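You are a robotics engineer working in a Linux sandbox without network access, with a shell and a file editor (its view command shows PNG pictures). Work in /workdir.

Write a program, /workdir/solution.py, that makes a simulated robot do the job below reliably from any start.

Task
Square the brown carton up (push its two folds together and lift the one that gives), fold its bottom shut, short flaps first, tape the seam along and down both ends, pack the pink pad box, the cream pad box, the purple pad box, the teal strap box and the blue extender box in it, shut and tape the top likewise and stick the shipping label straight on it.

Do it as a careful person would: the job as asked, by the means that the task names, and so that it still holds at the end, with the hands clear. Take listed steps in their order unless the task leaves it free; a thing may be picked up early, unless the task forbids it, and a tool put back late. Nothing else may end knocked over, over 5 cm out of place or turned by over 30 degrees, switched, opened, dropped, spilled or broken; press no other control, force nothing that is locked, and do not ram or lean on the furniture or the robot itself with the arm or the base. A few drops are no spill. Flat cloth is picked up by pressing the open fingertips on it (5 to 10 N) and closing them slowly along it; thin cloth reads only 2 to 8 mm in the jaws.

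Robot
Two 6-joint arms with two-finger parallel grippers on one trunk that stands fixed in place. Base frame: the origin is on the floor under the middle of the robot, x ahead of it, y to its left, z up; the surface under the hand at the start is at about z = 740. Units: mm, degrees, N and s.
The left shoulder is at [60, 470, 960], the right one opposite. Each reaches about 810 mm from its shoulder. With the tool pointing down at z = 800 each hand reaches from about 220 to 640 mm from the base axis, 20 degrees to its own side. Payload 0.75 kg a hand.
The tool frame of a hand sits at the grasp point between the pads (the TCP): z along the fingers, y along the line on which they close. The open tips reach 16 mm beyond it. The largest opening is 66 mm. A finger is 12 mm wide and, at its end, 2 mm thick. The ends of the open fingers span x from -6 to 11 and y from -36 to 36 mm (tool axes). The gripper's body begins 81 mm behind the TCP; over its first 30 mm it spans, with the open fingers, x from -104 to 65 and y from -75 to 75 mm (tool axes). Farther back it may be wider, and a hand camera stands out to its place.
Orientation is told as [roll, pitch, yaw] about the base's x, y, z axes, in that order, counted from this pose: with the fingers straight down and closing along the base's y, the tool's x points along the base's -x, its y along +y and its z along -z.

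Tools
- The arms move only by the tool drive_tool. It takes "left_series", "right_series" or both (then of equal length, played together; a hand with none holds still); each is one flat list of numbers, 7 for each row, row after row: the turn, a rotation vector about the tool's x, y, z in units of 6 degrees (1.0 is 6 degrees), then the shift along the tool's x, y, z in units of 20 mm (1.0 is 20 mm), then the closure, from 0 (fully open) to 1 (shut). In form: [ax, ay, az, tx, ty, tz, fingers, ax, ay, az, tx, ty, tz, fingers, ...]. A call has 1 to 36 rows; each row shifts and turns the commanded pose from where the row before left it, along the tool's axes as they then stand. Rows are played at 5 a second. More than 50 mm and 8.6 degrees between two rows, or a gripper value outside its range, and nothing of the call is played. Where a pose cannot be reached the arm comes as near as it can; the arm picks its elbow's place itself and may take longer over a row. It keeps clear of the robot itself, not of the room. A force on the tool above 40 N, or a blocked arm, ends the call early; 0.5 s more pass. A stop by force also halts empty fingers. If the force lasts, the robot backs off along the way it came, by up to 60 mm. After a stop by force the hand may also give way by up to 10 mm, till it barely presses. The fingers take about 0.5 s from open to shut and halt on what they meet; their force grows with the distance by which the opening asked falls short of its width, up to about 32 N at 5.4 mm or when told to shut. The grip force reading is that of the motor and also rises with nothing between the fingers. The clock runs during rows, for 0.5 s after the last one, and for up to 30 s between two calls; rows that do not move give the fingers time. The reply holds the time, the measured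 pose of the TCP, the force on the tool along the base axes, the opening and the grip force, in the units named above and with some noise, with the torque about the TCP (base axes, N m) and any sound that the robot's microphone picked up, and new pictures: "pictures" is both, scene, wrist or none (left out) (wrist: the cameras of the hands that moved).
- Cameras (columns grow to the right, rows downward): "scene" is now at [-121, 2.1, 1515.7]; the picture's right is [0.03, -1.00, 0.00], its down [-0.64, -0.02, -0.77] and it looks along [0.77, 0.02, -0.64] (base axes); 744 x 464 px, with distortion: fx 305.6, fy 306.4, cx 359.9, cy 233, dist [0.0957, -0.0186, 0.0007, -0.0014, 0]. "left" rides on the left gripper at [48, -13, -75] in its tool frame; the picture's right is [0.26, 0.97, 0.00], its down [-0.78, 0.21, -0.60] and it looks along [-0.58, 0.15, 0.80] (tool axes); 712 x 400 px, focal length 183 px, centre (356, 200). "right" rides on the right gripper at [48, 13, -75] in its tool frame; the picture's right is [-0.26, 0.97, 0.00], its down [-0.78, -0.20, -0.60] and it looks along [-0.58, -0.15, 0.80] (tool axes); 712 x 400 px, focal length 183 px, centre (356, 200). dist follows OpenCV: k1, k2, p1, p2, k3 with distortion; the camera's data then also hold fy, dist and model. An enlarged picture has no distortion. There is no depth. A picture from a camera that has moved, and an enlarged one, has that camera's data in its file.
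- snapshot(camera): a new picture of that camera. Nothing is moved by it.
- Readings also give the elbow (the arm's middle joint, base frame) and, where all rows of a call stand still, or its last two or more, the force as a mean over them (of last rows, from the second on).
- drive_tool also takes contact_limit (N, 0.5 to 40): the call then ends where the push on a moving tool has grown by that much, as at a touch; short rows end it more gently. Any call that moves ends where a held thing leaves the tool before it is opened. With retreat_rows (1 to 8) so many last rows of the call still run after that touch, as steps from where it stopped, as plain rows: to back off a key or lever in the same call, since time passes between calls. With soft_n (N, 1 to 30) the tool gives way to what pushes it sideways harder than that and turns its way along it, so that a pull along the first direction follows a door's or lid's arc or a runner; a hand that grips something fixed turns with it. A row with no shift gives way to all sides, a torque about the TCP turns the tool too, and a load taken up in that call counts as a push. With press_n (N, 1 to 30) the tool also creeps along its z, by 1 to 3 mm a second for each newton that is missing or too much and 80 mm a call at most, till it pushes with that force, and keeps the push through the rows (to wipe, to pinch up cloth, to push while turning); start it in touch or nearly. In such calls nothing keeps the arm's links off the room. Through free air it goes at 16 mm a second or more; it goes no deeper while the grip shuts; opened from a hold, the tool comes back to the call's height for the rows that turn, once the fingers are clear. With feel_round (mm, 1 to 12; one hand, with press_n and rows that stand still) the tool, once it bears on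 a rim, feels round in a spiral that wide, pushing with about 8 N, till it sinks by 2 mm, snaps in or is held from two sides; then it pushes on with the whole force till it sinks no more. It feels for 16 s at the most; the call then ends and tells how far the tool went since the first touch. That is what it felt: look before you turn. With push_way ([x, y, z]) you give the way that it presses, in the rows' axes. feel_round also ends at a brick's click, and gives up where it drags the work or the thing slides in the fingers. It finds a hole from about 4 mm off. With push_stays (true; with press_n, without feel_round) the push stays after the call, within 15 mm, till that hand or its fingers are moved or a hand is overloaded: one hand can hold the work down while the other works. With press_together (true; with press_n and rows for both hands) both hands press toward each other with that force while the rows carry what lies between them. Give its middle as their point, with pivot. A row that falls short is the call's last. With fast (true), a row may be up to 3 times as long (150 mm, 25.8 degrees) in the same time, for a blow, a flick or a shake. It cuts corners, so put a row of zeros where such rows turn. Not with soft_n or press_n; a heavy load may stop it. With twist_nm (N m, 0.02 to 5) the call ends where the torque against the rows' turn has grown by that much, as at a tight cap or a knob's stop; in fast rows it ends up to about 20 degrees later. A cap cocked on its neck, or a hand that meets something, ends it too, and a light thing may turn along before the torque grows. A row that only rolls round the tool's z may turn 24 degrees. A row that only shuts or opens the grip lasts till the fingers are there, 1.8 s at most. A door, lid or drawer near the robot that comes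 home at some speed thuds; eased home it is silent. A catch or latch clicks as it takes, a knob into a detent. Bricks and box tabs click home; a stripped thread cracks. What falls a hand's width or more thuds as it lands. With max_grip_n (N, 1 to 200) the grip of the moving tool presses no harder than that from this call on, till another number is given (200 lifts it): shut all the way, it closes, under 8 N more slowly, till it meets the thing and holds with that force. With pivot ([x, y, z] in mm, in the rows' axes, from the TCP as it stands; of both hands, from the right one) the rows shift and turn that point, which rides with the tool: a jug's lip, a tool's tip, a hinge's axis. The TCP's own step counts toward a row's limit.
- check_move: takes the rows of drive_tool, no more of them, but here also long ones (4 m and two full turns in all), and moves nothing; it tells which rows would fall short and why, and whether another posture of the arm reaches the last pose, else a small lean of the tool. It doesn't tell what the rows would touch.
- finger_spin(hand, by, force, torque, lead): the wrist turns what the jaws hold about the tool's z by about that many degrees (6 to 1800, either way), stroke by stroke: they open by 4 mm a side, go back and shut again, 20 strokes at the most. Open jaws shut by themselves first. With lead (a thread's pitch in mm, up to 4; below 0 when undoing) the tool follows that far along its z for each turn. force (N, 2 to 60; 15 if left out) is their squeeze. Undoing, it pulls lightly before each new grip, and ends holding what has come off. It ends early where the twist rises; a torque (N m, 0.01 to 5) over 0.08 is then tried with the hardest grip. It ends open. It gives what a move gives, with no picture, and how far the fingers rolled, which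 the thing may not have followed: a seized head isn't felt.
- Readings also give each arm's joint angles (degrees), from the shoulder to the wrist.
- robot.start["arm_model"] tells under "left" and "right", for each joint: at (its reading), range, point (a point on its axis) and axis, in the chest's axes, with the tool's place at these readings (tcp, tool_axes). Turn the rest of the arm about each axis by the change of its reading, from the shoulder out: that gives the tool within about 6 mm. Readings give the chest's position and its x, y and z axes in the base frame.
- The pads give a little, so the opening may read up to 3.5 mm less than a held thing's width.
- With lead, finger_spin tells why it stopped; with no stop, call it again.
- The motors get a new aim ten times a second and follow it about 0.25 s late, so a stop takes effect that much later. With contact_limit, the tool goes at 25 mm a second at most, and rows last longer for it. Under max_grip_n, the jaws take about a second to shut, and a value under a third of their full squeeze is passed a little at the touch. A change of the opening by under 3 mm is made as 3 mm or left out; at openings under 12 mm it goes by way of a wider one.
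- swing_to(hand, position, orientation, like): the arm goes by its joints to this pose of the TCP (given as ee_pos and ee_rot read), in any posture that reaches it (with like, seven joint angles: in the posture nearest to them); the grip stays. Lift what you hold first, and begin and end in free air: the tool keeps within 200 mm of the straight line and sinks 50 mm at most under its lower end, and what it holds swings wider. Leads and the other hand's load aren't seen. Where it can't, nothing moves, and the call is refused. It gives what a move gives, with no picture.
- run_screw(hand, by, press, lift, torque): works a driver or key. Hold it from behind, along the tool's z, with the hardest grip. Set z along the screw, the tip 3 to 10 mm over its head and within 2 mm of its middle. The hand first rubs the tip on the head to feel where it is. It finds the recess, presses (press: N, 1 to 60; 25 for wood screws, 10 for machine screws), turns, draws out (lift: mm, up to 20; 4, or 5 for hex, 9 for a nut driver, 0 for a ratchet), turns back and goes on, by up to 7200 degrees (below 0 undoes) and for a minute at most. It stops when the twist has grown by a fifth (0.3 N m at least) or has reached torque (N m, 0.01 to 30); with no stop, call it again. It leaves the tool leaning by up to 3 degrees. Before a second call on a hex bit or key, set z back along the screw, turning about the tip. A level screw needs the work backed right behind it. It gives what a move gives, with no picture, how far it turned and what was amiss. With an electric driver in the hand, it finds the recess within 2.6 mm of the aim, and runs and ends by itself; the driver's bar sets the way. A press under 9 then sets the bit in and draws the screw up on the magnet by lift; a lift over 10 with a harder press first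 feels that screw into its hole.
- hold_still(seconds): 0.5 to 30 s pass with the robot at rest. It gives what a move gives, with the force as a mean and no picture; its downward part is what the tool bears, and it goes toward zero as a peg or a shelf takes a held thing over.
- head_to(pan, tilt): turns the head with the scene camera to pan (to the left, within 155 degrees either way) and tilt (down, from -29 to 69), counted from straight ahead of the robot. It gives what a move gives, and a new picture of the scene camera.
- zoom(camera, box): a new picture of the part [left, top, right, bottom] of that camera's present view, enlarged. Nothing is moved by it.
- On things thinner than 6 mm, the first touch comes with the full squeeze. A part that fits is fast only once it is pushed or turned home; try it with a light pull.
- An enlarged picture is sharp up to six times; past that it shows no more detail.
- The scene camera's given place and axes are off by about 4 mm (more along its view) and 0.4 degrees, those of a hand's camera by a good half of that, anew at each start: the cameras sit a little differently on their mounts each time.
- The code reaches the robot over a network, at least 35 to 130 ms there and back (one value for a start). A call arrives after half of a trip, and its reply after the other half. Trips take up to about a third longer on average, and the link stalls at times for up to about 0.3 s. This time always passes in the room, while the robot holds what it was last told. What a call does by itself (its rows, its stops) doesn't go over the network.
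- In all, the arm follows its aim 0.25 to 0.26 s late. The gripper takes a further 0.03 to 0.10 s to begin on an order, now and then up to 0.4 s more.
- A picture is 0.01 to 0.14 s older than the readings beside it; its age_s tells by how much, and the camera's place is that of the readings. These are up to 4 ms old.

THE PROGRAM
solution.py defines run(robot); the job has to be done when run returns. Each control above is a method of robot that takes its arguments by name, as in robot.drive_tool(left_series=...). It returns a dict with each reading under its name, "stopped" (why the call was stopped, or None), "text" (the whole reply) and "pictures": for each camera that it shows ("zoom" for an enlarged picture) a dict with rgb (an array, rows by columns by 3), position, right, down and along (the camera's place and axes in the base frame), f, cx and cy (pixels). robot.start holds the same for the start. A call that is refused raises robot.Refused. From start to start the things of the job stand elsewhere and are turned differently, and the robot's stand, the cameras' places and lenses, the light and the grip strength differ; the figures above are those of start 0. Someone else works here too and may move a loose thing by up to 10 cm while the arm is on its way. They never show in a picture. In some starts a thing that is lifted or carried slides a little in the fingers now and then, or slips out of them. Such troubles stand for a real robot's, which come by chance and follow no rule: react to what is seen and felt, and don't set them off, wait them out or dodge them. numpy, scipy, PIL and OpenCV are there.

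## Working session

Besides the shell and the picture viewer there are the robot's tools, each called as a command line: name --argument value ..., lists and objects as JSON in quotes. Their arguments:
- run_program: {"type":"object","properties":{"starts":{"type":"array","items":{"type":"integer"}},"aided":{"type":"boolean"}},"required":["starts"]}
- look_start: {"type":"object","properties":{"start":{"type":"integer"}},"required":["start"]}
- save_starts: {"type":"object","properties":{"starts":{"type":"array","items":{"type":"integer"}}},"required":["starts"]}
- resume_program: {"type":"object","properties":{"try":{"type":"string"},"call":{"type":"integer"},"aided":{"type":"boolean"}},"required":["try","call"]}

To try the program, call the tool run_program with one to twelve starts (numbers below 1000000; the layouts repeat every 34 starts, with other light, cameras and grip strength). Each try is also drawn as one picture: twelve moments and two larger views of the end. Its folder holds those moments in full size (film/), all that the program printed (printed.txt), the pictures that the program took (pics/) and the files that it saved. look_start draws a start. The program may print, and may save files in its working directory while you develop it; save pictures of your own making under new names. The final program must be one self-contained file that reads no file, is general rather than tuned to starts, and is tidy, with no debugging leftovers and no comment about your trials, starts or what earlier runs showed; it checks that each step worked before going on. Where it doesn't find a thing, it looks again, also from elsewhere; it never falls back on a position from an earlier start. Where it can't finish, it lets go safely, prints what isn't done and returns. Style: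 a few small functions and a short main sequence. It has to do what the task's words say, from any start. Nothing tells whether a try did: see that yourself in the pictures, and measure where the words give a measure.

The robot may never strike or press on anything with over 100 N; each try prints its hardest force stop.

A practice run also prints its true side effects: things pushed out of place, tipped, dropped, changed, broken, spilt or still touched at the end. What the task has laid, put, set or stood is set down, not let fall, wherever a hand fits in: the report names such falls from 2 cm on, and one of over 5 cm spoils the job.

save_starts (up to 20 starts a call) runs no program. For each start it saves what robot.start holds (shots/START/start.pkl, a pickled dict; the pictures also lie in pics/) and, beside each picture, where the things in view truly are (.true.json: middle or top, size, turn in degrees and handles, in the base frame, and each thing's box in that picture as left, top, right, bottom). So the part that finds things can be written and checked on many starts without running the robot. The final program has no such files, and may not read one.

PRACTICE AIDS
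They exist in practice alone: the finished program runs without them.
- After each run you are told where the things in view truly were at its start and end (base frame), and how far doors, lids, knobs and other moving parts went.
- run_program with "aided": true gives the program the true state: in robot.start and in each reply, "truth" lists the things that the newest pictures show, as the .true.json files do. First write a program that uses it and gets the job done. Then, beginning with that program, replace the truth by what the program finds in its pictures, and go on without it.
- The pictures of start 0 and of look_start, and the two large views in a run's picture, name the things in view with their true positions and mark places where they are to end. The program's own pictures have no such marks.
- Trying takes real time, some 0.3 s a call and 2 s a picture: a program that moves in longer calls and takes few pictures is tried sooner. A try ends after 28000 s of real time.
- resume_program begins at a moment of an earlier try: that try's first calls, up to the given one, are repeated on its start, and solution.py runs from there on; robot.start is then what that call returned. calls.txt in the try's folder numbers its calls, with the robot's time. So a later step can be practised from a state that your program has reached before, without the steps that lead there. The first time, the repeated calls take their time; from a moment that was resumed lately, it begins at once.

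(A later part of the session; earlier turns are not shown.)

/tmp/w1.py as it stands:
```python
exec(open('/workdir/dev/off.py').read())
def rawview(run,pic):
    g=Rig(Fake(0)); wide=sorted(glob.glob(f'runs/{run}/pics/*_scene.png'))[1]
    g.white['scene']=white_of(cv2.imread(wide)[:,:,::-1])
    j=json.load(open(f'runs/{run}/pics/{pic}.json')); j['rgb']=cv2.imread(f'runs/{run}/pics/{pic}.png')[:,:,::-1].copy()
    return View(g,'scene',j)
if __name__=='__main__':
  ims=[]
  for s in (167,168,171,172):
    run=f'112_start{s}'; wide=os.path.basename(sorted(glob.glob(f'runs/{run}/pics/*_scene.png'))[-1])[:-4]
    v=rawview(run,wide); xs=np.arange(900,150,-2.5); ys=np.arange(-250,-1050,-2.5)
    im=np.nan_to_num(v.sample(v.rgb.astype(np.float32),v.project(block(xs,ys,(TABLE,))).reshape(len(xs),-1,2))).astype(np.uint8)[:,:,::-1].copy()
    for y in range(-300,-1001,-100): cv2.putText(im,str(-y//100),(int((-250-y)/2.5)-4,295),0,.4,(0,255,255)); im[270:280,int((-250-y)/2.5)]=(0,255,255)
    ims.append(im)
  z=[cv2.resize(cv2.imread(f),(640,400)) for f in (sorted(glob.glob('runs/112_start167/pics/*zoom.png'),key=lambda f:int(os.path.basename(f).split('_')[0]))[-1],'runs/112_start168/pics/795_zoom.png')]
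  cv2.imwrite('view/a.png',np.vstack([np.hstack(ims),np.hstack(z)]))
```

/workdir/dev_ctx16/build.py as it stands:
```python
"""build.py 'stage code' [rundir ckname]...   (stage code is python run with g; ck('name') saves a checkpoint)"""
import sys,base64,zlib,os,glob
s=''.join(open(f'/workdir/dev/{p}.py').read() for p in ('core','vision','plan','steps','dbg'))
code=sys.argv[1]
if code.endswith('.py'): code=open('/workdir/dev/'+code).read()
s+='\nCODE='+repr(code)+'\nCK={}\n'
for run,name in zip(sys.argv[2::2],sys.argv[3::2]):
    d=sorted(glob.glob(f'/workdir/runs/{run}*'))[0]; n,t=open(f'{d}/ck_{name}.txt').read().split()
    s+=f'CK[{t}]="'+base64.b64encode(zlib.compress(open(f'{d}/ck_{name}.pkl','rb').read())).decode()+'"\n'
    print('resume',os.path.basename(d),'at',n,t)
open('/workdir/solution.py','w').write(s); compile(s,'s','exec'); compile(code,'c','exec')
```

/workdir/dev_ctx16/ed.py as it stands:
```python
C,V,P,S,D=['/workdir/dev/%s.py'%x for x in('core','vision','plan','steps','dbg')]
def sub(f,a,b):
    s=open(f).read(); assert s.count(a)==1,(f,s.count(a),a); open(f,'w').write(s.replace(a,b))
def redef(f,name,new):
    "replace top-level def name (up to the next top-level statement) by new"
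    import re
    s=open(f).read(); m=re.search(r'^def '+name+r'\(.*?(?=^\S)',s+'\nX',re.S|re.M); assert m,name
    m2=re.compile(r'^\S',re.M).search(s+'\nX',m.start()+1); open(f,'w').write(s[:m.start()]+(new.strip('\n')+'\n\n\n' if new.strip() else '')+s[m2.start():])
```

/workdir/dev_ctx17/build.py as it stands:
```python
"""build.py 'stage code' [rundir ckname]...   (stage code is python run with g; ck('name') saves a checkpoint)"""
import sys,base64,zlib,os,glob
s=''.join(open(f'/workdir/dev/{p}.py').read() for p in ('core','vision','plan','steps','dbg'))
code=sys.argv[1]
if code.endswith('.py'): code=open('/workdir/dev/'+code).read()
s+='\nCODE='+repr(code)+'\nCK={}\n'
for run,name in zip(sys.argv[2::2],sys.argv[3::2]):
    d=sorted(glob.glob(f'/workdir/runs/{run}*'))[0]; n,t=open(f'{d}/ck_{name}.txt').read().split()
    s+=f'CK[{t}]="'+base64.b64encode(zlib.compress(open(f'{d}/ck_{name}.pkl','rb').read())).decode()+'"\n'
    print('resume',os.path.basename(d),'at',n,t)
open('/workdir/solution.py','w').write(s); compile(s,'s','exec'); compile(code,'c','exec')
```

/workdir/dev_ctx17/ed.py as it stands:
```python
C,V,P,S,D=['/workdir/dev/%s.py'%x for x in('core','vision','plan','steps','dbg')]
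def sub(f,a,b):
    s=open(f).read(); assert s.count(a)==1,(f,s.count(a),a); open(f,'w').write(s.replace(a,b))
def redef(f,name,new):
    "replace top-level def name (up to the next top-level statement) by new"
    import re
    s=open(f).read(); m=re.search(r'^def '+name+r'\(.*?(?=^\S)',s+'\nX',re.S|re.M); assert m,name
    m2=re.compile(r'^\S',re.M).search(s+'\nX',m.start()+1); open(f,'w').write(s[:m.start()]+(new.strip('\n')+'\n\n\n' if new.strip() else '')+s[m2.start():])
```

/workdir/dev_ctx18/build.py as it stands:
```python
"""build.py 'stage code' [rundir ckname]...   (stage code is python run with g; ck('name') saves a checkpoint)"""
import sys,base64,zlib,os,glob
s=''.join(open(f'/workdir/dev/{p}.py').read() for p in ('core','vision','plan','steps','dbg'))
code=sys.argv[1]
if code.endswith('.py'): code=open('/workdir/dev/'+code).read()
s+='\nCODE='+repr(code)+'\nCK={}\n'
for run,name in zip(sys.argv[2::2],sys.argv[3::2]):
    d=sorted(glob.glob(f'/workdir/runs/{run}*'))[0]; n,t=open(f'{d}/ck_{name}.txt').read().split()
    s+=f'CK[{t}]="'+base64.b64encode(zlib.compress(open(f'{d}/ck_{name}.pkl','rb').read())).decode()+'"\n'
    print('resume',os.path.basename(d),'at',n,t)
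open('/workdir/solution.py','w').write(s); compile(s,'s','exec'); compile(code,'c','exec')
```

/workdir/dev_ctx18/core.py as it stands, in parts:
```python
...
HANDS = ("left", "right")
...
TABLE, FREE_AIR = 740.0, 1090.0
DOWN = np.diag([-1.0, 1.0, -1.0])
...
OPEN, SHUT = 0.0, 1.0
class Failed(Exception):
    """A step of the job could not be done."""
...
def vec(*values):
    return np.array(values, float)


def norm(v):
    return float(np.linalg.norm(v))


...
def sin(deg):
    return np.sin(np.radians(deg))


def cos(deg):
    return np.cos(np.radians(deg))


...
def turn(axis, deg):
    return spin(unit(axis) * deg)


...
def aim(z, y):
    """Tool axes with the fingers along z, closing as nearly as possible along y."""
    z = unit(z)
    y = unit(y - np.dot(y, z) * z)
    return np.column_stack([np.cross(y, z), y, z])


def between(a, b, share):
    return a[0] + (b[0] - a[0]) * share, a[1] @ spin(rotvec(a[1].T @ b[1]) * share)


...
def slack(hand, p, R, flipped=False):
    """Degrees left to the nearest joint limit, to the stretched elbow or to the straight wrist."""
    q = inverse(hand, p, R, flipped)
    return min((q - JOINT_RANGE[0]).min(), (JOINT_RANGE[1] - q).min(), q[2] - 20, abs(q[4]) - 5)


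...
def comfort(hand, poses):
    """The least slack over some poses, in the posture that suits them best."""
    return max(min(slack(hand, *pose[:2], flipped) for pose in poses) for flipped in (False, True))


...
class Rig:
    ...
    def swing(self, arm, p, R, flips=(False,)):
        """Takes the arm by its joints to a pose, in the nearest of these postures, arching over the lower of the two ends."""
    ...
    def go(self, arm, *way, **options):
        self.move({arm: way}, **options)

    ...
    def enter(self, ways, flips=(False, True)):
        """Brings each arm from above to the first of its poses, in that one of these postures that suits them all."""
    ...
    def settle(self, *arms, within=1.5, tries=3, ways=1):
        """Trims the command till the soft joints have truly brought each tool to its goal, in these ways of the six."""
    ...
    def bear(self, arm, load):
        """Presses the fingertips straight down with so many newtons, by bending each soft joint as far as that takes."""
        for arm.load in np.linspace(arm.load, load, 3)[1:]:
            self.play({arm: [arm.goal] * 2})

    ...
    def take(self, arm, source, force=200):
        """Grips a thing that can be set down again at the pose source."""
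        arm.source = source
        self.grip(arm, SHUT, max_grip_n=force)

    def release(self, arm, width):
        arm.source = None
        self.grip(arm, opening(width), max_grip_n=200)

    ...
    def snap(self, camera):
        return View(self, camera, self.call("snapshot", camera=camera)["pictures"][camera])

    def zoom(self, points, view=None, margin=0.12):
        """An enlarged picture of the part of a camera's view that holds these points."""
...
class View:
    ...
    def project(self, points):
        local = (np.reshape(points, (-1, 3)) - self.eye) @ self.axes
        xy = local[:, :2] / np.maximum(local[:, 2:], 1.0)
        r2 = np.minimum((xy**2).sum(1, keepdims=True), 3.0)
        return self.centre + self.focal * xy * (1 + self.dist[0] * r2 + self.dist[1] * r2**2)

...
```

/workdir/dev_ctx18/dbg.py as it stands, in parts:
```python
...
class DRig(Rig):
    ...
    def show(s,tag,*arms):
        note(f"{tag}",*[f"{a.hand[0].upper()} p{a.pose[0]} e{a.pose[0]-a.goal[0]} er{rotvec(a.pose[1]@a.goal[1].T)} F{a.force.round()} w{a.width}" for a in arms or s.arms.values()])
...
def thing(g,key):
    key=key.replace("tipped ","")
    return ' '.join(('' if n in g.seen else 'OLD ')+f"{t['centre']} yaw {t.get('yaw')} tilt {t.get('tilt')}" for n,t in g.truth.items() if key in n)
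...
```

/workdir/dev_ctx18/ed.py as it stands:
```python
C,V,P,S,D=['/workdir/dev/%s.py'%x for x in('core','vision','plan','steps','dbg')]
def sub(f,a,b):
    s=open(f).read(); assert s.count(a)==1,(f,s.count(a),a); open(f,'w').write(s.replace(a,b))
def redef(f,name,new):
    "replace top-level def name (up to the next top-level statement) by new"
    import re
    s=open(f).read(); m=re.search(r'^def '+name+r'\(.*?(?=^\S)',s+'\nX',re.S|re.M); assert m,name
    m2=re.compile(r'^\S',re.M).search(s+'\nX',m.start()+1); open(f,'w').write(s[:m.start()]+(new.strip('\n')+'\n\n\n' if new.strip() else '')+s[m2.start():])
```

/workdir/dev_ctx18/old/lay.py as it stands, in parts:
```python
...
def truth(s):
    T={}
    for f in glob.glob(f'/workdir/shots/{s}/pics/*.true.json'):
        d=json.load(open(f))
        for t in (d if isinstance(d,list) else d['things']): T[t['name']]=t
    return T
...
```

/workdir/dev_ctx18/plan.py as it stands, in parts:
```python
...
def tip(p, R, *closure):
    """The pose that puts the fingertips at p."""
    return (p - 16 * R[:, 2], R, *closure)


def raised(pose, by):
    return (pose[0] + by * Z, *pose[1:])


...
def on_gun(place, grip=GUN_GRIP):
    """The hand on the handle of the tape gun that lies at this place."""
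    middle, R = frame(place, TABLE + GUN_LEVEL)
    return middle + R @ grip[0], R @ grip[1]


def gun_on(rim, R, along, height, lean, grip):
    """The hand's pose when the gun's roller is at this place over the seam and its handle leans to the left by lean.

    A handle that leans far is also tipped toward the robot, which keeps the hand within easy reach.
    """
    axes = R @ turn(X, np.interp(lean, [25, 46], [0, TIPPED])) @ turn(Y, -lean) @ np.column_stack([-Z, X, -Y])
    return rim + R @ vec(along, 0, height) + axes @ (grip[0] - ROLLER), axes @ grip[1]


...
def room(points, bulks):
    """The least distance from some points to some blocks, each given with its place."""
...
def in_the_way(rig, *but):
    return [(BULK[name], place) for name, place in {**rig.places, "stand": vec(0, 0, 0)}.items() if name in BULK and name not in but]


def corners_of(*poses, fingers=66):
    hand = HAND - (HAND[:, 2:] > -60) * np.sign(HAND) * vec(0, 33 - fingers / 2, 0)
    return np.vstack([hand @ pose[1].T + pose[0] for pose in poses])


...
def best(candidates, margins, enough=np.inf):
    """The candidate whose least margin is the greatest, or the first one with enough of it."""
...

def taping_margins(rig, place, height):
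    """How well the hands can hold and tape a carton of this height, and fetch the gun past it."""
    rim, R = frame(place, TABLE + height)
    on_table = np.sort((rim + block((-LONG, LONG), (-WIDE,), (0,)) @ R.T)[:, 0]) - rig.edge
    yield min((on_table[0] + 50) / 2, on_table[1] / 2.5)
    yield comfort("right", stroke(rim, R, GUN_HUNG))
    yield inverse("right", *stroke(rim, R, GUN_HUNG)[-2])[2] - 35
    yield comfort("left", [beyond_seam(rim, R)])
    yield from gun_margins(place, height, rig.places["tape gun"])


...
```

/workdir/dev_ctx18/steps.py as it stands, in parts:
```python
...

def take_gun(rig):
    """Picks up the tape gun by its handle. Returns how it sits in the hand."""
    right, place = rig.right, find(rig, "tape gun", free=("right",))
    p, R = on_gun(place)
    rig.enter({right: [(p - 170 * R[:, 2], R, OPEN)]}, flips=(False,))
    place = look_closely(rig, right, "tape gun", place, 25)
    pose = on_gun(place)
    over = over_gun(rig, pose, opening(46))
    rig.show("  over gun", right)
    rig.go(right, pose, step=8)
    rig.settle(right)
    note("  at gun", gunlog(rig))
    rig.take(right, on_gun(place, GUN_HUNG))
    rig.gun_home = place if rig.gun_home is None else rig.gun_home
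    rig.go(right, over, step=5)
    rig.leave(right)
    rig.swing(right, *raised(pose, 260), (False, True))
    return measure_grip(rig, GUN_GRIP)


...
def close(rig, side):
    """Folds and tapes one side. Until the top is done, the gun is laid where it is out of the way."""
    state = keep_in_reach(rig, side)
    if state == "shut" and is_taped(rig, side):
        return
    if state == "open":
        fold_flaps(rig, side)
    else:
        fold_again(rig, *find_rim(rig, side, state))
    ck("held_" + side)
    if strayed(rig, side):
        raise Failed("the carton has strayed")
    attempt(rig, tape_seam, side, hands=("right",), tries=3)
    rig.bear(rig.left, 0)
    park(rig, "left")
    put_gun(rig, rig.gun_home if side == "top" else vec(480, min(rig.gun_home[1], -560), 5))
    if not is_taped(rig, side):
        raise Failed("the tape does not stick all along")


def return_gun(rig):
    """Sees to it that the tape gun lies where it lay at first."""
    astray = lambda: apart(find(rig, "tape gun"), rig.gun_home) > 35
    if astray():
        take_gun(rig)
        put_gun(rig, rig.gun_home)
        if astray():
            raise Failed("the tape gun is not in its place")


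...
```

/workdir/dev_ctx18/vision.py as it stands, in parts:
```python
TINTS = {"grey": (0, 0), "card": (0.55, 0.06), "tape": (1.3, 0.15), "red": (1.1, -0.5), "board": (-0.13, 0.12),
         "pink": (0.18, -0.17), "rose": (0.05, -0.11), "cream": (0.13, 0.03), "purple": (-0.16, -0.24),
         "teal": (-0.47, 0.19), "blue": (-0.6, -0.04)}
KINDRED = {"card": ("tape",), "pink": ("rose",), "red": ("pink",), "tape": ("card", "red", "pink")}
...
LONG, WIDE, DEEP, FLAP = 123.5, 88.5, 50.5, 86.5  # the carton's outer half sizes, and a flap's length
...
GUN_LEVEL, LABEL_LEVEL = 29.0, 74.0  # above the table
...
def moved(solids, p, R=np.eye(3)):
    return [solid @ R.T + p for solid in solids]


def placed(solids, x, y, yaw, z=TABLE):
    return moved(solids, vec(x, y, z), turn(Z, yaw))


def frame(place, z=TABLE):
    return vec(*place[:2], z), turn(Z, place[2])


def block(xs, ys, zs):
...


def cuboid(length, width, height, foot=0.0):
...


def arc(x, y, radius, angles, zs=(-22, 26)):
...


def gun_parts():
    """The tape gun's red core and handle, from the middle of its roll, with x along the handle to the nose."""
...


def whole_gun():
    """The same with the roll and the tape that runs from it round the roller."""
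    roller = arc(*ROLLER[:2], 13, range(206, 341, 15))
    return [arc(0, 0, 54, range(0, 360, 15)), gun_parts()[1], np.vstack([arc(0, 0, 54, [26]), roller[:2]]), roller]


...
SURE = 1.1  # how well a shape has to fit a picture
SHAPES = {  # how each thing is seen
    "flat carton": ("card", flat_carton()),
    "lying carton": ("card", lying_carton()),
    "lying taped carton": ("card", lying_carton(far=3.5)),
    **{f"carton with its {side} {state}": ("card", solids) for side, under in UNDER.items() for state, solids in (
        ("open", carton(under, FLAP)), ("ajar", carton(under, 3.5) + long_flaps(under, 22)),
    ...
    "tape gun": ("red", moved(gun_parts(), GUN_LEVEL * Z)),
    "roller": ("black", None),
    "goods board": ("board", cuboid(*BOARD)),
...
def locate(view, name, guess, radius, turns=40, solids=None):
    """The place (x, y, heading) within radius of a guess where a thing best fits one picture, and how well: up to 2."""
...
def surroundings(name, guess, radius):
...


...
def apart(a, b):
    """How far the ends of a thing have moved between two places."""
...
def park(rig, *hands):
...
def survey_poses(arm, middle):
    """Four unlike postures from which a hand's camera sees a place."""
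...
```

```bash
cd /workdir; for s in 167 168 171; do ls runs/112_start$s/pics | grep zoom.png | sed 's/_zoom.png//' | sort -n | awk '$1>715' | tr '\n' ' '; echo; done; ls runs/105_start94/pics | grep zoom.png | sed 's/_zoom.png//' | sort -n | tail -20 | tr '\n' ' '
cat > /tmp/g1.py <<'E'
exec(open('/tmp/w1.py').read().split("if __name__")[0])
note=lambda *a:None
import time
FLIP=np.diag([1.,-1,-1])
TINTS["gun"]=TINTS["tape"]
for kind,kin in (("tape",("card","red","pink")),("tape",("red","pink"))):
  KINDRED["tape"]=kin
  SHAPES["upturned gun"]=(kind,moved(whole_gun(),26*Z,FLIP))
  for run,pic in (('112_start167','992'),('112_start167','982'),('112_start168','795'),('112_start171',None),('112_start172',None)):
    zs=sorted(int(os.path.basename(f).split('_')[0]) for f in glob.glob(f'runs/{run}/pics/*zoom.png'))
    pic=pic or str(zs[-1])
    v=rawview(run,f'{pic}_zoom')
    t=time.time()
    print(run,pic,[(n,*[np.round(x,2) for x in locate(v,n,vec(480,-560,5),190,176)]) for n in ('tape gun','upturned gun')],round(time.time()-t,1))
E
python3 /tmp/g1.py
```

```text
720 731 732 733 734 735 765 777 789 790 791 792 793 816 834 846 847 848 849 850 880 894 905 906 907 908 919 952 953 954 963 980 981 982 992 1019 1035 1036 1054 1055 1071 1076 1077 1092 1093 1098 1100 1113 1114 1116 1118 1120 1122 1124 1128 1168 1192 1193 1194 1203 1223 1224 1225 1247 1248 1259 1266 1267 1268 1285 1286 1287 1313 1314 1315 1337 1338 1339 1354 1355 1356 1370 1371 1372 1398 1399 1400 1422 1423 1424 1439 1440 1441 1455 1456 1457 1483 1484 1485 1507 1508 1509 1524 1525 1526 1540 1541 1542 1568 1569 1570 1592 1593 1594 1609 1610 1611 1625 1626 1627 1653 1654 1655 1677 1678 1679 1693 1694 1695 1710 1711 1712 
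718 719 720 721 730 757 773 774 794 795 796 810 811 812 841 842 843 844 859 883 884 885 899 900 901 915 916 917 945 946 947 948 963 987 988 989 1003 1004 1005 1019 1020 1021 1049 1050 1051 1052 1067 1090 1091 1092 1107 1108 1109 1123 1124 1125 1152 1153 1154 1155 1171 1194 1195 1196 1210 1211 1212 1227 1228 1229 1256 1257 1258 1259 1274 1298 1299 1300 1314 1315 1316 1330 1331 1332 1359 1360 1361 1362 1378 1401 1402 1403 1417 1418 1419 1433 1434 1435 1463 1464 1465 1466 1481 1504 1505 1506 1520 1521 1522 1537 1538 1539 
716 717 718 728 753 769 770 789 790 799 800 823 824 825 826 842 863 864 874 875 884 885 906 907 908 909 925 946 947 956 957 966 967 989 990 991 992 1007 1029 1030 1039 1040 1049 1050 1071 1072 1073 1074 1090 1111 1112 1121 1122 1131 1132 1154 1155 1156 1157 1172 1194 1195 1204 1205 1214 1215 1236 1237 1238 1239 1254 1276 1277 1286 1287 1296 1297 1318 1319 1320 1321 1337 1358 1359 1368 1369 1378 1379 
1203 1204 1205 1224 1225 1226 1259 1260 1261 1262 1277 1298 1299 1300 1319 1320 1321 1332 1333 1334 112_start167 992 [('tape gun', array([ 476.3, -558.7,    5.3]), np.float64(1.47)), ('upturned gun', array([ 483. , -563.3,  164.2]), np.float64(1.15))] 0.6
112_start167 982 [('tape gun', array([ 476.4, -558.6,    5.4]), np.float64(1.47)), ('upturned gun', array([ 483.2, -563.3,  164.4]), np.float64(1.16))] 0.5
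112_start168 795 [('tape gun', array([ 323.3, -622. ,   99.8]), np.float64(0.34)), ('upturned gun', array([ 378.2, -605.4,   98.8]), np.float64(1.19))] 0.5
112_start171 1379 [('tape gun', array([ 412.8, -594.9,   26.6]), np.float64(1.79)), ('upturned gun', array([ 417.3, -600.2,   46.3]), np.float64(1.06))] 0.5
112_start172 922 [('tape gun', array([ 393.6, -594. ,    4. ]), np.float64(1.82)), ('upturned gun', array([ 398.2, -599.2,   24.4]), np.float64(1.04))] 0.6
112_start167 992 [('tape gun', array([ 476.3, -558.7,    5.3]), np.float64(1.47)), ('upturned gun', array([ 483. , -563.3,  164.2]), np.float64(0.97))] 0.6
112_start167 982 [('tape gun', array([ 476.4, -558.6,    5.4]), np.float64(1.47)), ('upturned gun', array([ 483.2, -563.4,  164.2]), np.float64(1.04))] 0.6
112_start168 795 [('tape gun', array([ 323.3, -622. ,   99.8]), np.float64(0.34)), ('upturned gun', array([ 378.8, -603.8,   98.3]), np.float64(0.34))] 0.6
112_start171 1379 [('tape gun', array([ 412.8, -594.9,   26.6]), np.float64(1.79)), ('upturned gun', array([ 417.5, -600.2,   45.4]), np.float64(0.9))] 0.6
112_start172 922 [('tape gun', array([ 393.6, -594. ,    4. ]), np.float64(1.82)), ('upturned gun', array([ 398.2, -599.8,   22.3]), np.float64(0.95))] 0.6
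```

```bash
cd /workdir; cat > /tmp/g2.py <<'E'
exec(open('/tmp/w1.py').read().split("if __name__")[0])
note=lambda *a:None
FLIP=np.diag([1.,-1,-1])
v=rawview('112_start168','795_zoom')
def onto(self,px,z):
    xy=(np.array(px,float)-self.centre)/self.focal; rays=np.c_[xy,np.ones(len(xy))]@self.axes.T
    return self.eye+rays*(z-self.eye[2])/rays[:,2:]
o,R=frame((378.2,-605.4,98.8),766)
print('plate',((onto(v,[(435,194),(540,180),(585,235),(415,288),(404,281)],797)-o)@R@FLIP).round())
print('core',((onto(v,[(428,192),(435,177),(455,171),(475,175),(491,184)],789)-o)@R@FLIP).round())
ims=[]
handle=gun_parts()[1]; 
for nm,sol in (('a',[arc(0,0,36,range(30,151,15),(-22,)),np.maximum(handle,-999)*[1,1,1]]),):
  sol[1][:,0]=np.minimum(sol[1][:,0],-75)
  SHAPES["upturned gun"]=("red",moved(sol,26*Z,FLIP))
  for run,pic in (('112_start167','992'),('112_start167','1710'),('112_start167','1711'),('112_start167','1712'),('112_start168','795'),('112_start168','796'),('112_start168','1539'),('112_start171',None),('112_start172',None),('105_start94',None)):
    zs=sorted(int(os.path.basename(f).split('_')[0]) for f in glob.glob(f'runs/{run}/pics/*zoom.png'))
    pic=pic or str(zs[-1])
    v=rawview(run,f'{pic}_zoom')
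    res=[(n,*locate(v,n,vec(480,-560,5),190,176)) for n in ('tape gun','upturned gun')]
    print(run,pic,[(n,p.round().tolist(),round(q,2)) for n,p,q in res])
    im=v.rgb[:,:,::-1].copy()
    n,p,q=max(res,key=lambda r:r[2])
    for s in placed(SHAPES[n][1],*p): cv2.polylines(im,[cv2.convexHull(v.project(s).astype(np.int32))],True,(0,255,0))
    c=v.project(frame(p)[0])[0].astype(int); c=np.clip(c,[200,130],[544,334]); ims.append(im[c[1]-130:c[1]+130,c[0]-200:c[0]+200])
cv2.imwrite('view/a.png',np.vstack([np.hstack(ims[i:i+3]) for i in (1,4,7)]))
E
python3 /tmp/g2.py
```

```text
plate [[ 30.  11. -31.]
 [-70.  11. -31.]
 [-68. -45. -31.]
 [101. -70. -31.]
 [106. -62. -31.]]
core [[ 27.  19. -23.]
 [ 11.  33. -23.]
 [-10.  36. -23.]
 [-25.  29. -23.]
 [-33.  18. -23.]]
112_start167 992 [('tape gun', [476.0, -559.0, 5.0], np.float64(1.47)), ('upturned gun', [610.0, -468.0, 56.0], np.float64(0.56))]
112_start167 1710 [('tape gun', [353.0, -465.0, 159.0], np.float64(0.15)), ('upturned gun', [378.0, -458.0, 173.0], np.float64(0.17))]
112_start167 1711 [('tape gun', [425.0, -513.0, 64.0], np.float64(1.03)), ('upturned gun', [477.0, -541.0, 62.0], np.float64(1.65))]
112_start167 1712 [('tape gun', [424.0, -513.0, 64.0], np.float64(1.06)), ('upturned gun', [477.0, -540.0, 62.0], np.float64(1.69))]
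112_start168 795 [('tape gun', [323.0, -622.0, 100.0], np.float64(0.34)), ('upturned gun', [378.0, -609.0, 99.0], np.float64(1.39))]
112_start168 796 [('tape gun', [316.0, -626.0, 103.0], np.float64(0.34)), ('upturned gun', [378.0, -610.0, 99.0], np.float64(1.41))]
112_start168 1539 [('tape gun', [323.0, -622.0, 100.0], np.float64(0.35)), ('upturned gun', [378.0, -610.0, 99.0], np.float64(1.41))]
112_start171 1379 [('tape gun', [413.0, -595.0, 27.0], np.float64(1.79)), ('upturned gun', [439.0, -645.0, 26.0], np.float64(1.52))]
112_start172 922 [('tape gun', [394.0, -594.0, 4.0], np.float64(1.82)), ('upturned gun', [413.0, -650.0, 3.0], np.float64(1.38))]
105_start94 1334 [('tape gun', [419.0, -609.0, -18.0], np.float64(1.02)), ('upturned gun', [397.0, -667.0, -22.0], np.float64(1.1))]
```

View /workdir/view/a.png

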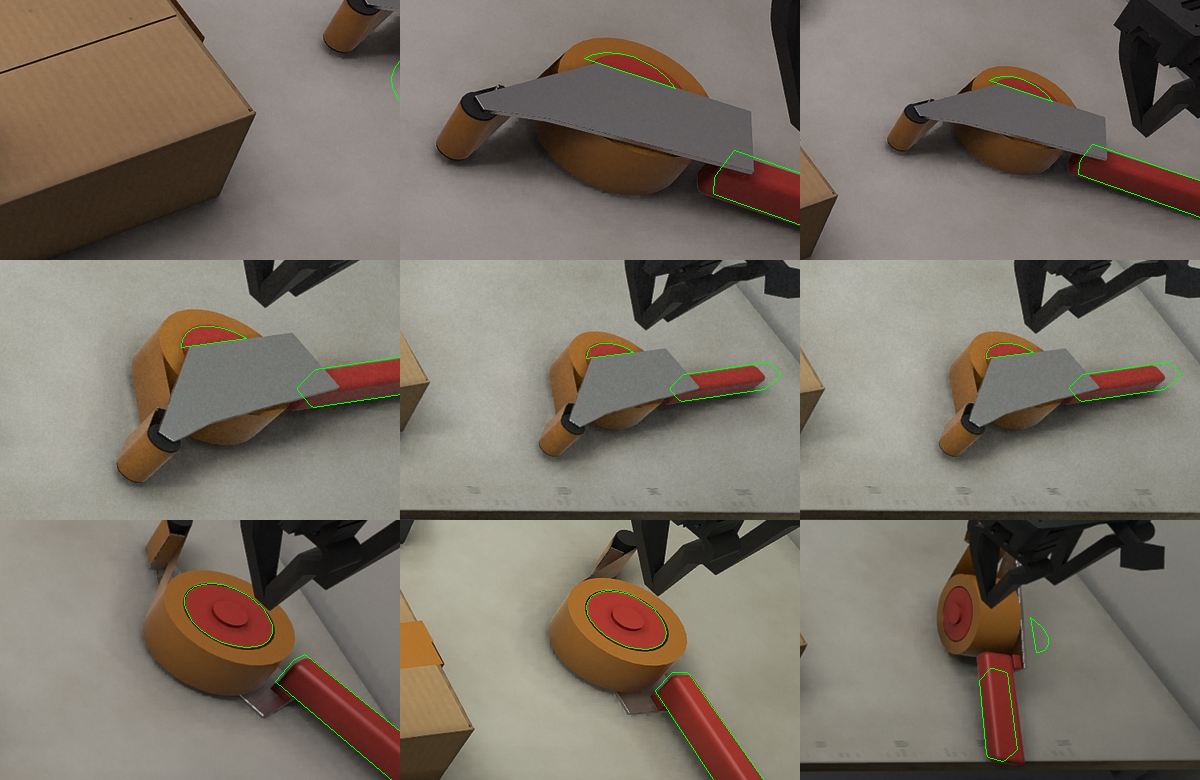

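```bash
cd /workdir; cat > /tmp/ed1.py <<'E'
exec(open('dev/ed.py').read())
sub(V,'''def whole_gun():''','''def upturned_gun():
    """What shows of them past the side plate when the gun lies upside down."""
    return moved([arc(0, 0, 36, range(30, 151, 15), (-22,)), np.minimum(gun_parts()[1], vec(-75, 0, 15))], 26 * Z, turn(X, 180))


def whole_gun():''')
sub(V,'"""The same with the roll and the tape that runs from it round the roller."""','"""The handle, the roll and the tape that runs from it round the roller."""')
sub(V,'''    "roller": ("black", None),''','''    "upturned gun": ("red", upturned_gun()),
    "roller": ("black", None),''')
redef(V,'find','''
def looks(rig, name, guess, radius, turns, free):
    """Pictures of a thing, each with how far to search: the scene camera's, a wider one with the free hands parked, then theirs."""
    yield rig.zoom(surroundings(name, guess, radius), margin=0), radius, turns
    park(rig, *free)
    yield rig.zoom(surroundings(name, guess, radius + 80), margin=0), radius + 80, max(turns, min(88, turns + 24))
    for arm in map(rig.arms.get, free):
        for pose in [pose for pose in survey_poses(arm, frame(guess, TABLE + 120)[0]) if slack(arm.hand, *pose) > 10][:2]:
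            rig.swing(arm, *pose)
            view = rig.snap(arm.hand)
            park(rig, arm.hand)
            yield view, radius + 40, turns


def find(rig, name, guess=None, radius=110, turns=40, free=HANDS):
    """Finds a thing near a guess, or near where it was last seen."""
    guess = np.array(rig.places[name] if guess is None else guess, float)
    for view, *scope in looks(rig, name, guess, radius, turns, free):
        place, quality = locate(view, name, guess, *scope)
        if quality > SURE:
            rig.places[name] = place
            return place
    raise Failed(f"the {name} was not found")


def find_gun(rig):
    """Finds the tape gun, also where it has fallen. Returns its place, and 1 if it lies right side up, else -1."""
    guess = rig.places["tape gun"]
    for radius, enough in (110, SURE + 0.2), (230, SURE - 0.2):
        for view, *scope in looks(rig, "tape gun", guess, radius, 176, ("right",)):
            (place, quality), (other, rival) = (locate(view, name, guess, *scope) for name in ("tape gun", "upturned gun"))
            upright = quality > max(SURE, rival - 0.3)
            if upright or rival > enough:
                rig.places["tape gun"] = place if upright else other
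                return rig.places["tape gun"], 1 if upright else -1
    raise Failed("the tape gun was not found")
''')
sub(P,'''def gun_on(rim, R, along, height, lean, grip):''','''def behind_gun(place):
    """Where the hand looks at the tape gun from before it takes it."""
    p, R = on_gun(place)
    return p - 170 * R[:, 2], R, OPEN


def on_roll(place, yaw, lean):
    """The open fingertips on the roll of the tape gun."""
    middle, R = frame(place, TABLE + 56)
    return tip(middle, R @ turn(Z, yaw) @ DOWN @ turn(Y, lean), OPEN)


def on_handle_end(place, side, lean, twist=0):
    """The hand at the end of the tape gun's handle; side is -1 if the gun lies upside down."""
    middle, R = frame(place, TABLE + 23)
    return middle + R @ vec(-160, -27 * side, 0), R @ turn(Z, twist) @ aim(vec(sin(lean), 0, -cos(lean)), side * Y)


def laying(place):
    """The way of the hand from which the gun hangs nose down, drawing it along the table till it lies at this place."""
    poses = {angle: on_handle_end(place, 1, 34 - angle / 3) for angle in range(0, 91, 10)}
    return [(p + frame(place)[1] @ vec(345 * (1 - sin(angle)), 0, 2 + 264 * cos(angle)), R) for angle, (p, R) in poses.items()]


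def gun_on(rim, R, along, height, lean, grip):''')
sub(P,'''def taping_margins(rig, place, height):''','''def lay_by(rig):
    """Where the tape gun is out of the way."""
    return vec(480, min(rig.gun_home[1], -560), 5)


def round_gun(rig):
    return [(cuboid(2 * LONG, 2 * WIDE, 2 * DEEP + FLAP), rig.places["carton"]), *in_the_way(rig, "tape gun")]


def fetching_margins(rig, *poses):
    """How far the right hand keeps from the wall, which may be close beyond the gun's places, from its limits and from things."""
    corners = corners_of(*poses, fingers=46)
    yield corners[:, 1].min() - min(rig.gun_home[1] - 200, -690)
    yield comfort("right", poses)
    yield room(corners, round_gun(rig))


def hanging_choice(rig, place, side):
    """The nearest place where the hand can lift a fallen gun by the end of its handle, and the pose for that."""
    def margins(choice):
        goal, pose = choice
        yield from fetching_margins(rig, pose, raised(pose, 300))
        if apart(goal, place):
            yield goal[0] - rig.edge - 60
            yield room(np.vstack(placed(moved(whole_gun(), GUN_LEVEL * Z, turn(X, 90 - 90 * side)), *goal)), round_gun(rig))

    shifts = sorted(block(range(-80, 161, 40), range(0, 201, 40), range(-60, 61, 30)), key=lambda shift: norm(shift * vec(1, 1, 2)))
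    grips = [(lean, twist) for twist in (0, 15, -15) for lean in (0, 15, -15, 30)]
    return best(((place + shift, on_handle_end(place + shift, side, *grip)) for shift in shifts for grip in grips), margins, 8)


def taping_margins(rig, place, height):''')
sub(S,'''def take_gun(rig):
    """Picks up the tape gun by its handle. Returns how it sits in the hand."""
    right, place = rig.right, find(rig, "tape gun", free=("right",))
    p, R = on_gun(place)
    rig.enter({right: [(p - 170 * R[:, 2], R, OPEN)]}, flips=(False,))
''','''def slide_gun(rig, place, goal):
    """Draws the tape gun to another place under the fingertips."""
    ways = [[on_roll(at, yaw, lean) for at in (place, goal)] for lean in (0, 15, -15) for yaw in range(-180, 180, 45)]
    right, (start, end) = rig.right, best(ways, lambda way: fetching_margins(rig, *way), 15)
    rig.enter({right: [raised(start, 30), start, end]})
    rig.go(right, start, step=8)
    rig.bear(right, 12)
    rig.show("  on roll", right)
    rig.go(right, *(between(start, end, share) for share in np.linspace(0, 1, 13)), step=10)
    rig.show("  slid", right)
    rig.bear(right, 0)


def hang_gun(rig, pose):
    """Lifts the tape gun by the end of its handle till it hangs, and lays it right side up. One that stands on edge is tipped over."""
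    right = rig.right
    rig.enter({right: [(*raised(pose, 45), OPEN), pose, raised(pose, 300)]})
    rig.settle(right)
    rig.go(right, pose, step=8)
    rig.take(right, None)
    rig.show("  at end", right)
    if right.width > 26:
        across = pose[1][:, 1] * np.sign(pose[1][1, 1])
        rig.go(right, (pose[0] + 14 * Z, turn(np.cross(Z, across), 42) @ pose[1]), step=5)
    elif right.width > 12:
        rig.go(right, raised(pose, 300), step=12)
        note("  hangs", thing(rig, "tape gun"), rig.snap("scene") and thing(rig, "tape gun"))
        rig.places["tape gun"] = lay_by(rig)
        for _ in range(3):
            with suppress(Failed):
                rig.enter({right: laying(lay_by(rig))})
                note("  hangs", rig.snap("scene") and thing(rig, "tape gun"))
                rig.go(right, *laying(lay_by(rig)), step=12)
                break
    rig.show("  laid", right)
    rig.release(right, 60)
    rig.go(right, raised(right.goal, 50), step=12)


def gun_at_hand(rig):
    """The place of the tape gun, after it has been laid right if it had fallen upside down or where the hand has no room."""
    for _ in range(6):
        place, side = find_gun(rig)
        note("  gun", place, side, thing(rig, "tape gun"))
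        if rig.gun_home is None or side > 0 and (min(apart(place, rig.gun_home), apart(place, lay_by(rig))) < 40
                                                 or min(fetching_margins(rig, on_gun(place), behind_gun(place))) > 0):
            return place
        goal, pose = hanging_choice(rig, place, side)
        if apart(goal, place):
            slide_gun(rig, place, goal)
        else:
            hang_gun(rig, pose)
        park(rig, "right")
    raise Failed("the tape gun cannot be got at")


def take_gun(rig):
    """Picks up the tape gun by its handle. Returns how it sits in the hand."""
    right, place = rig.right, gun_at_hand(rig)
    rig.enter({right: [behind_gun(place)]}, flips=(False,))
''')
sub(S,'vec(480, min(rig.gun_home[1], -560), 5))','lay_by(rig))')
sub(S,'''    astray = lambda: apart(find(rig, "tape gun"), rig.gun_home) > 35''','''    astray = lambda: apart(gun_at_hand(rig), rig.gun_home) > 35''')
E
python3 /tmp/ed1.py
cat > dev/e140.py <<'E'
job(g,0,1)
g.gun_home=g.places['tape gun'].copy(); g.places['carton']=g.places['flat carton']*[1,1,0]+[0,60,0]
# flip it on purpose: grip with the hand the other way round
place=g.gun_home
p,R=on_handle_end(place,1,0)
import sys
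def flip(goal):
    r=g.right; pose=on_handle_end(g.places['tape gun'],1,0)
    g.enter({r:[(*raised(pose,45),OPEN),pose,raised(pose,300)]}); g.settle(r); g.go(r,pose,step=8); g.take(r,None); g.show('took',r)
    g.go(r,raised(pose,150),step=12); g.snap('scene'); note('half',thing(g,'tape gun'))
    g.go(r,raised(pose,300),step=12); g.snap('scene'); note('hang',thing(g,'tape gun'),g.truth['red tape gun']['handles']); g.show('hang',r)
    way=[(p,R@turn(Z,180)) for p,R in laying(goal)]
    g.enter({r:way}); g.snap('scene'); note('hang2',thing(g,'tape gun'),g.truth['red tape gun']['handles']); g.show('hang2',r)
    g.go(r,*way[:5],step=12); g.snap('scene'); g.show('mid',r); g.go(r,*way[5:],step=12); g.show('laid',r); g.release(r,60); g.go(r,raised(r.goal,50),step=12); park(g,'right')
    g.snap('scene'); note('flipped',thing(g,'tape gun'))
flip(lay_by(g)+vec(-10,20,35))
ck('flipped')
note('at hand',gun_at_hand(g),thing(g,'tape gun'))
E
python3 dev/build.py e140.py
```

```text
(no output)
```

run_program --starts '[168,167]' --aided true

```text
start 168: the program ran to its end; ended at 142 s after 98 calls; force stops 1, the hardest at 49 N; side effects: none; picture: runs/113_start168/film.png
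truly, at the start (base frame, mm): pink pad box middle [515.0, 173.0, 767.0], turned 2.0 degrees; brown carton inside top [392.0, -140.0, 828.0], turned -114.0 degrees; cream pad box middle [370.0, 173.0, 767.0], turned -3.0 degrees; purple pad box middle [560.0, 87.0, 767.0], turned 0.0 degrees; teal strap box middle [437.0, 87.0, 764.0], turned 3.0 degrees; blue extender box middle [325.0, 87.0, 764.0], turned -4.0 degrees; shipping label middle [698.0, -383.0, 815.0], turned -75.0 degrees; brown carton left bottom flap middle [365.0, -90.0, 749.0], turned to 0.0 degrees (shut 90.0, open 0.0); brown carton front bottom flap middle [347.0, -120.0, 742.0], turned to 0.0 degrees (shut 90.0, open 0.0); brown carton back bottom flap middle [277.0, -275.0, 752.0], turned to 0.0 degrees (shut 90.0, open 0.0); brown carton left wall middle [447.0, -127.0, 749.0], turned to 2.0 degrees (shut 90.0, open 0.0); goods board middle [445.0, 130.0, 744.0], turned -90.0 degrees; brown carton back wall middle [362.0, -313.0, 752.0], turned to 178.0 degrees (shut 90.0, open 0.0); brown carton left top flap middle [529.0, -164.0, 749.0], turned to 0.0 degrees (shut 90.0, open 0.0); brown carton front top flap middle [518.0, -197.0, 742.0], turned to 0.0 degrees (shut 90.0, open 0.0); brown carton back top flap middle [448.0, -352.0, 752.0], turned to 0.0 degrees (shut 90.0, open 0.0)
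truly, at the end (base frame, mm): pink pad box middle [515.0, 173.0, 767.0], turned 2.0 degrees; brown carton inside top [392.0, -140.0, 828.0], turned -114.0 degrees; cream pad box middle [370.0, 173.0, 767.0], turned -3.0 degrees; purple pad box middle [560.0, 87.0, 767.0], turned 0.0 degrees; teal strap box middle [437.0, 87.0, 764.0], turned 3.0 degrees; blue extender box middle [325.0, 87.0, 764.0], turned -4.0 degrees; shipping label middle [698.0, -383.0, 815.0], turned -75.0 degrees; brown carton right bottom flap middle [266.0, -308.0, 745.0], turned to -0.0 degrees (shut 90.0, open 0.0); brown carton back bottom flap middle [277.0, -275.0, 752.0], turned to 0.0 degrees (shut 90.0, open 0.0); brown carton back wall middle [362.0, -313.0, 752.0], turned to 178.0 degrees (shut 90.0, open 0.0); brown carton back top flap middle [448.0, -352.0, 752.0], turned to 0.0 degrees (shut 90.0, open 0.0)
truly, parts that move: brown carton left bottom flap turns from 90 (shut) to 0 (open) degrees: 0 at the start, 0 to 0 on the way, 0 at the end; brown carton front bottom flap turns from 90 (shut) to 0 (open) degrees: 0 at the start, 0 to 0 on the way, 0 at the end; brown carton back bottom flap turns from 90 (shut) to 0 (open) degrees: 0 at the start, 0 to 0 on the way, 0 at the end; brown carton left wall turns from 90 (shut) to 0 (open) degrees: 2 at the start, 2 to 2 on the way, 2 at the end; brown carton back wall turns from 90 (shut) to 0 (open) degrees: 178 at the start, 178 to 178 on the way, 178 at the end; brown carton left top flap turns from 90 (shut) to 0 (open) degrees: 0 at the start, 0 to 0 on the way, 0 at the end; brown carton front top flap turns from 90 (shut) to 0 (open) degrees: 0 at the start, 0 to 0 on the way, 0 at the end; brown carton back top flap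 turns from 90 (shut) to 0 (open) degrees: 0 at the start, 0 to 0 on the way, 0 at the end

start 167: the program ran to its end; ended at 179 s after 119 calls; force stops 3, the hardest at 40 N; side effects: none; picture: runs/113_start167/film.png
truly, at the start (base frame, mm): brown carton middle [423.0, -13.0, 742.0], turned -83.0 degrees; pink pad box middle [515.0, 273.0, 767.0], turned 2.0 degrees; brown carton inside top [379.0, -19.0, 828.0], turned -83.0 degrees; cream pad box middle [370.0, 273.0, 767.0], turned -3.0 degrees; purple pad box middle [560.0, 187.0, 767.0], turned 0.0 degrees; teal strap box middle [437.0, 187.0, 764.0], turned 3.0 degrees; blue extender box middle [325.0, 187.0, 764.0], turned -4.0 degrees; shipping label middle [695.0, -305.0, 815.0], turned -86.0 degrees; goods board middle [445.0, 230.0, 744.0], turned -90.0 degrees; brown carton front bottom flap middle [330.0, -25.0, 742.0], turned to 0.0 degrees (shut 90.0, open 0.0); brown carton left bottom flap middle [330.0, 11.0, 749.0], turned to 0.0 degrees (shut 90.0, open 0.0); brown carton back bottom flap middle [351.0, -193.0, 752.0], turned to 0.0 degrees (shut 90.0, open 0.0); brown carton left wall middle [419.0, 22.0, 749.0], turned to 2.0 degrees (shut 90.0, open 0.0); brown carton left top flap middle [508.0, 33.0, 749.0], turned to 0.0 degrees (shut 90.0, open 0.0); brown carton back wall middle [444.0, -182.0, 752.0], turned to 178.0 degrees (shut 90.0, open 0.0); brown carton front top flap middle [517.0, -2.0, 742.0], turned to 0.0 degrees (shut 90.0, open 0.0)
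truly, at the end (base frame, mm): pink pad box middle [515.0, 273.0, 767.0], turned 2.0 degrees; brown carton inside top [379.0, -19.0, 828.0], turned -83.0 degrees; cream pad box middle [370.0, 273.0, 767.0], turned -3.0 degrees; purple pad box middle [560.0, 187.0, 767.0], turned 0.0 degrees; teal strap box middle [437.0, 187.0, 764.0], turned 3.0 degrees; blue extender box middle [325.0, 187.0, 764.0], turned -4.0 degrees; shipping label middle [695.0, -305.0, 815.0], turned -86.0 degrees; brown carton back bottom flap middle [351.0, -193.0, 752.0], turned to 0.0 degrees (shut 90.0, open 0.0)
truly, parts that move: brown carton front bottom flap turns from 90 (shut) to 0 (open) degrees: 0 at the start, 0 to 0 on the way, 0 at the end; brown carton left bottom flap turns from 90 (shut) to 0 (open) degrees: 0 at the start, 0 to 0 on the way, 0 at the end; brown carton back bottom flap turns from 90 (shut) to 0 (open) degrees: 0 at the start, 0 to 0 on the way, 0 at the end; brown carton left wall turns from 90 (shut) to 0 (open) degrees: 2 at the start, 2 to 2 on the way, 2 at the end; brown carton left top flap turns from 90 (shut) to 0 (open) degrees: 0 at the start, 0 to 0 on the way, 0 at the end; brown carton back wall turns from 90 (shut) to 0 (open) degrees: 178 at the start, 178 to 178 on the way, 178 at the end; brown carton front top flap turns from 90 (shut) to 0 (open) degrees: 0 at the start, 0 to 0 on the way, 0 at the end; brown carton right bottom flap turns from 90 (shut) to 0 (open) degrees: -0 at the start, -0 to -0 on the way, -0 at the end
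```

```bash
cd /workdir; for s in 168 167; do sed -n '/CK survey/,$p' runs/113_start$s/log.txt | grep -v "locate" | cut -c1-260; ls runs/113_start$s/pics | grep png | tail -12 | tr '\n' ' '; echo; done
```

```text
[45] CK survey t=37.0 C(old) [432.0, -159.0, 742.0] -114.0 tilt 0 back.wall=178
[45] JOB END
[52] took R p[ 322.6 -586.9  764.8] e[ 2.1 -2.1  1.8] er[-0.2 -0.5 -0.1] F[ 3. -1.  9.] w21.8
[54] half [428.0, -557.0, 844.0] yaw 7.0 tilt 33
[56] hang [356.0, -567.0, 929.0] yaw 6.0 tilt 78 [[339.0, -586.0, 1020.0]]
[56] hang R p[ 322.1 -587.5 1059.5] e[ 1.6 -2.8 -3.5] er[ 0.   0.2 -0.2] F[  2.  -1. -13.] w21.8
[62] hang2 [646.0, -422.0, 939.0] yaw 68.0 tilt 104 [[626.0, -433.0, 1031.0]]
[62] hang2 R p[ 627.1 -435.8 1070.8] e[-1.9  6.  41.8] er[ 2.  -3.6 -1.6] F[11. -2. 26.] w24.0
[64] mid R p[ 460.4 -583.8  965.2] e[ 1.2  0.5 -2.1] er[ 0.5  0.3 -0.3] F[17. -7. -0.] w21.8
[65] laid R p[ 368.4 -664.7  775.7] e[ 3.6 -1.2 10.7] er[-0.5 -1.   0.3] F[-9.  5. 27.] w21.6
[71] flipped OLD [472.0, -600.0, 767.0] yaw 41.0 tilt 176
[71] CK flipped t=87.5 C(old) [432.0, -159.0, 742.0] -114.0 tilt 0 back.wall=178
[72]   gun [ 507.5 -589.    34.8] -1 OLD [472.0, -600.0, 767.0] yaw 41.0 tilt 176
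[72]   best 10 (array([ 507.5, -589. ,   34.8]), (array([ 360.7, -658. ,  763. ]), array([[ 0.8,  0.6, -0.2],
       [ 0.6, -0.8, -0.1],
       [-0.3,  0. , -1. ]])))
[78]   at end R p[ 361.3 -655.5  763. ] e[0.6 2.5 0. ] er[0.1 0.1 0.2] F[-1.  0.  6.] w21.9
[80]   hangs [414.0, -637.0, 932.0] yaw 37.0 tilt 113 [414.0, -637.0, 932.0] yaw 37.0 tilt 113
[86]   hangs [665.0, -557.0, 892.0] yaw -38.0 tilt 88
[87]   ! drive_tool ['stopped in row 33 (right hand): the force on the tool passed its limit at 49 N (the readings are from after the stop); the commanded pose is now the measured one']
[91]   hangs [696.0, -552.0, 892.0] yaw 3.0 tilt 76
[93]   laid R p[ 328.5 -603.1  772.4] e[ 5.5 -2.3  7.4] er[-0.5 -1.1  0.2] F[-13.   5.  25.] w21.6
[98]   gun [ 486.9 -560.3    6.4] 1 OLD [453.0, -576.0, 769.0] yaw 6.0 tilt 0
[98] at hand [ 486.9 -560.3    6.4] OLD [453.0, -576.0, 769.0] yaw 6.0 tilt 0
049_zoom.png 050_zoom.png 061_scene.png 063_scene.png 070_scene.png 073_scene.png 082_scene.png 083_zoom.png 093_scene.png 100_scene.png 106_scene.png 115_zoom.png 
[46] CK survey t=37.1 C(old) [423.0, -13.0, 742.0] -83.0 tilt 0
[46] JOB END
[53] took R p[ 337.4 -387.6  764.3] e[ 0.6 -0.5  1.3] er[-0.2 -0.6 -0.3] F[-1. -1.  6.] w21.7
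[55] half [440.0, -376.0, 843.0] yaw -2.0 tilt 33
[57] hang [377.0, -374.0, 932.0] yaw -4.0 tilt 75 [[352.0, -389.0, 1022.0]]
[57] hang R p[ 334.8 -387.9 1059.6] e[-2.  -0.8 -3.4] er[-0.4  0.7  0.2] F[  1.  -1. -13.] w21.7
[62] hang2 [662.0, -439.0, 954.0] yaw 45.0 tilt 110 [[629.0, -448.0, 1042.0]]
[62] hang2 R p[ 627.7 -452.8 1081.9] e[ -1.4 -11.1  52.9] er[ 0.6 -5.5 -2.1] F[12. -8. 30.] w22.6
[64] mid R p[ 460.8 -582.8  965.4] e[ 1.6  1.5 -1.9] er[ 0.3  0.2 -0.5] F[16. -6.  1.] w21.8
[65] laid R p[ 370.5 -666.2  782. ] e[ 5.7 -2.7 17. ] er[-0.8 -1.8  0.3] F[-10.   6.  33.] w21.8
[71] flipped OLD [477.0, -595.0, 767.0] yaw 41.0 tilt 176
[71] CK flipped t=83.5 C(old) [423.0, -13.0, 742.0] -83.0 tilt 0
[73]   gun [ 515.4 -584.    35.7] -1 OLD [477.0, -595.0, 767.0] yaw 41.0 tilt 176
[73]   best 20 (array([ 515.4, -584. ,    5.7]), (array([ 353.5, -573.2,  763. ]), array([[ 1. ,  0.1,  0. ],
       [ 0.1, -1. ,  0. ],
       [ 0. ,  0. , -1. ]])))
[73]   best 22 [(array([ 515.4, -584. ,  812. ]), array([[-1. ,  0.2,  0. ],
       [ 0.2,  1. ,  0. ],
       [ 0. ,  0. , -1. ]]), 0.0), (array([ 515.4, -584. ,  812. ]), array([[-0.8,  0.6,  0. ],
       [ 0.6,  0.8,  0. ],
       [ 0. ,  0. , -1. ]]), 0.0)]
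[79]   on roll R p[ 518.2 -583.8  812.8] e[2.8 0.3 0.8] er[ 0.2 -0.7 -0.3] F[10. -3. 22.] w65.7
[80]   slid R p[ 516.4 -583.1  812.4] e[1.  0.9 0.4] er[ 0.3 -0.3  0.3] F[-1.  1. 21.] w65.7
[85]   gun [ 516.6 -581.3    6.7] -1 OLD [472.0, -574.0, 767.0] yaw 11.0 tilt 176
[85]   best 21 (array([ 516.6, -581.3,    6.7]), (array([ 354.5, -573.1,  763. ]), array([[ 1. ,  0.1,  0. ],
       [ 0.1, -1. ,  0. ],
       [ 0. ,  0. , -1. ]])))
[92]   at end R p[ 354.  -573.5  761. ] e[-0.5 -0.4 -2. ] er[-0.1 -0.1  0.6] F[ 3. -1.  4.] w21.9
[94]   hangs [418.0, -581.0, 943.0] yaw 9.0 tilt 117 [418.0, -581.0, 943.0] yaw 9.0 tilt 117
[100]   hangs [692.0, -548.0, 892.0] yaw 6.0 tilt 74
[102]   ! drive_tool ['stopped in row 9 (right hand): the force on the tool passed its limit at 40 N (the readings are from after the stop); the commanded pose is now the measured one']
[106]   hangs [725.0, -547.0, 897.0] yaw 5.0 tilt 56
[108]   ! drive_tool ['stopped in row 9 (right hand): the force on the tool passed its limit at 40 N (the readings are from after the stop); the commanded pose is now the measured one']
[112]   hangs [727.0, -546.0, 894.0] yaw 5.0 tilt 56
[114]   ! drive_tool ['stopped in row 9 (right hand): the force on the tool passed its limit at 40 N (the readings are from after the stop); the commanded pose is now the measured one']
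[114]   laid R p[ 333.7 -605.4  779.9] e[0. 0. 0.] er[0. 0. 0.] F[-1. -0.  2.] w21.7
[119]   gun [ 485.3 -562.6    6.4] 1 [447.0, -576.0, 769.0] yaw 6.0 tilt 0
[119] at hand [ 485.3 -562.6    6.4] [447.0, -576.0, 769.0] yaw 6.0 tilt 0
064_scene.png 070_scene.png 073_scene.png 082_scene.png 083_zoom.png 084_zoom.png 099_zoom.png 110_scene.png 117_scene.png 125_scene.png 133_scene.png 141_zoom.png 
```

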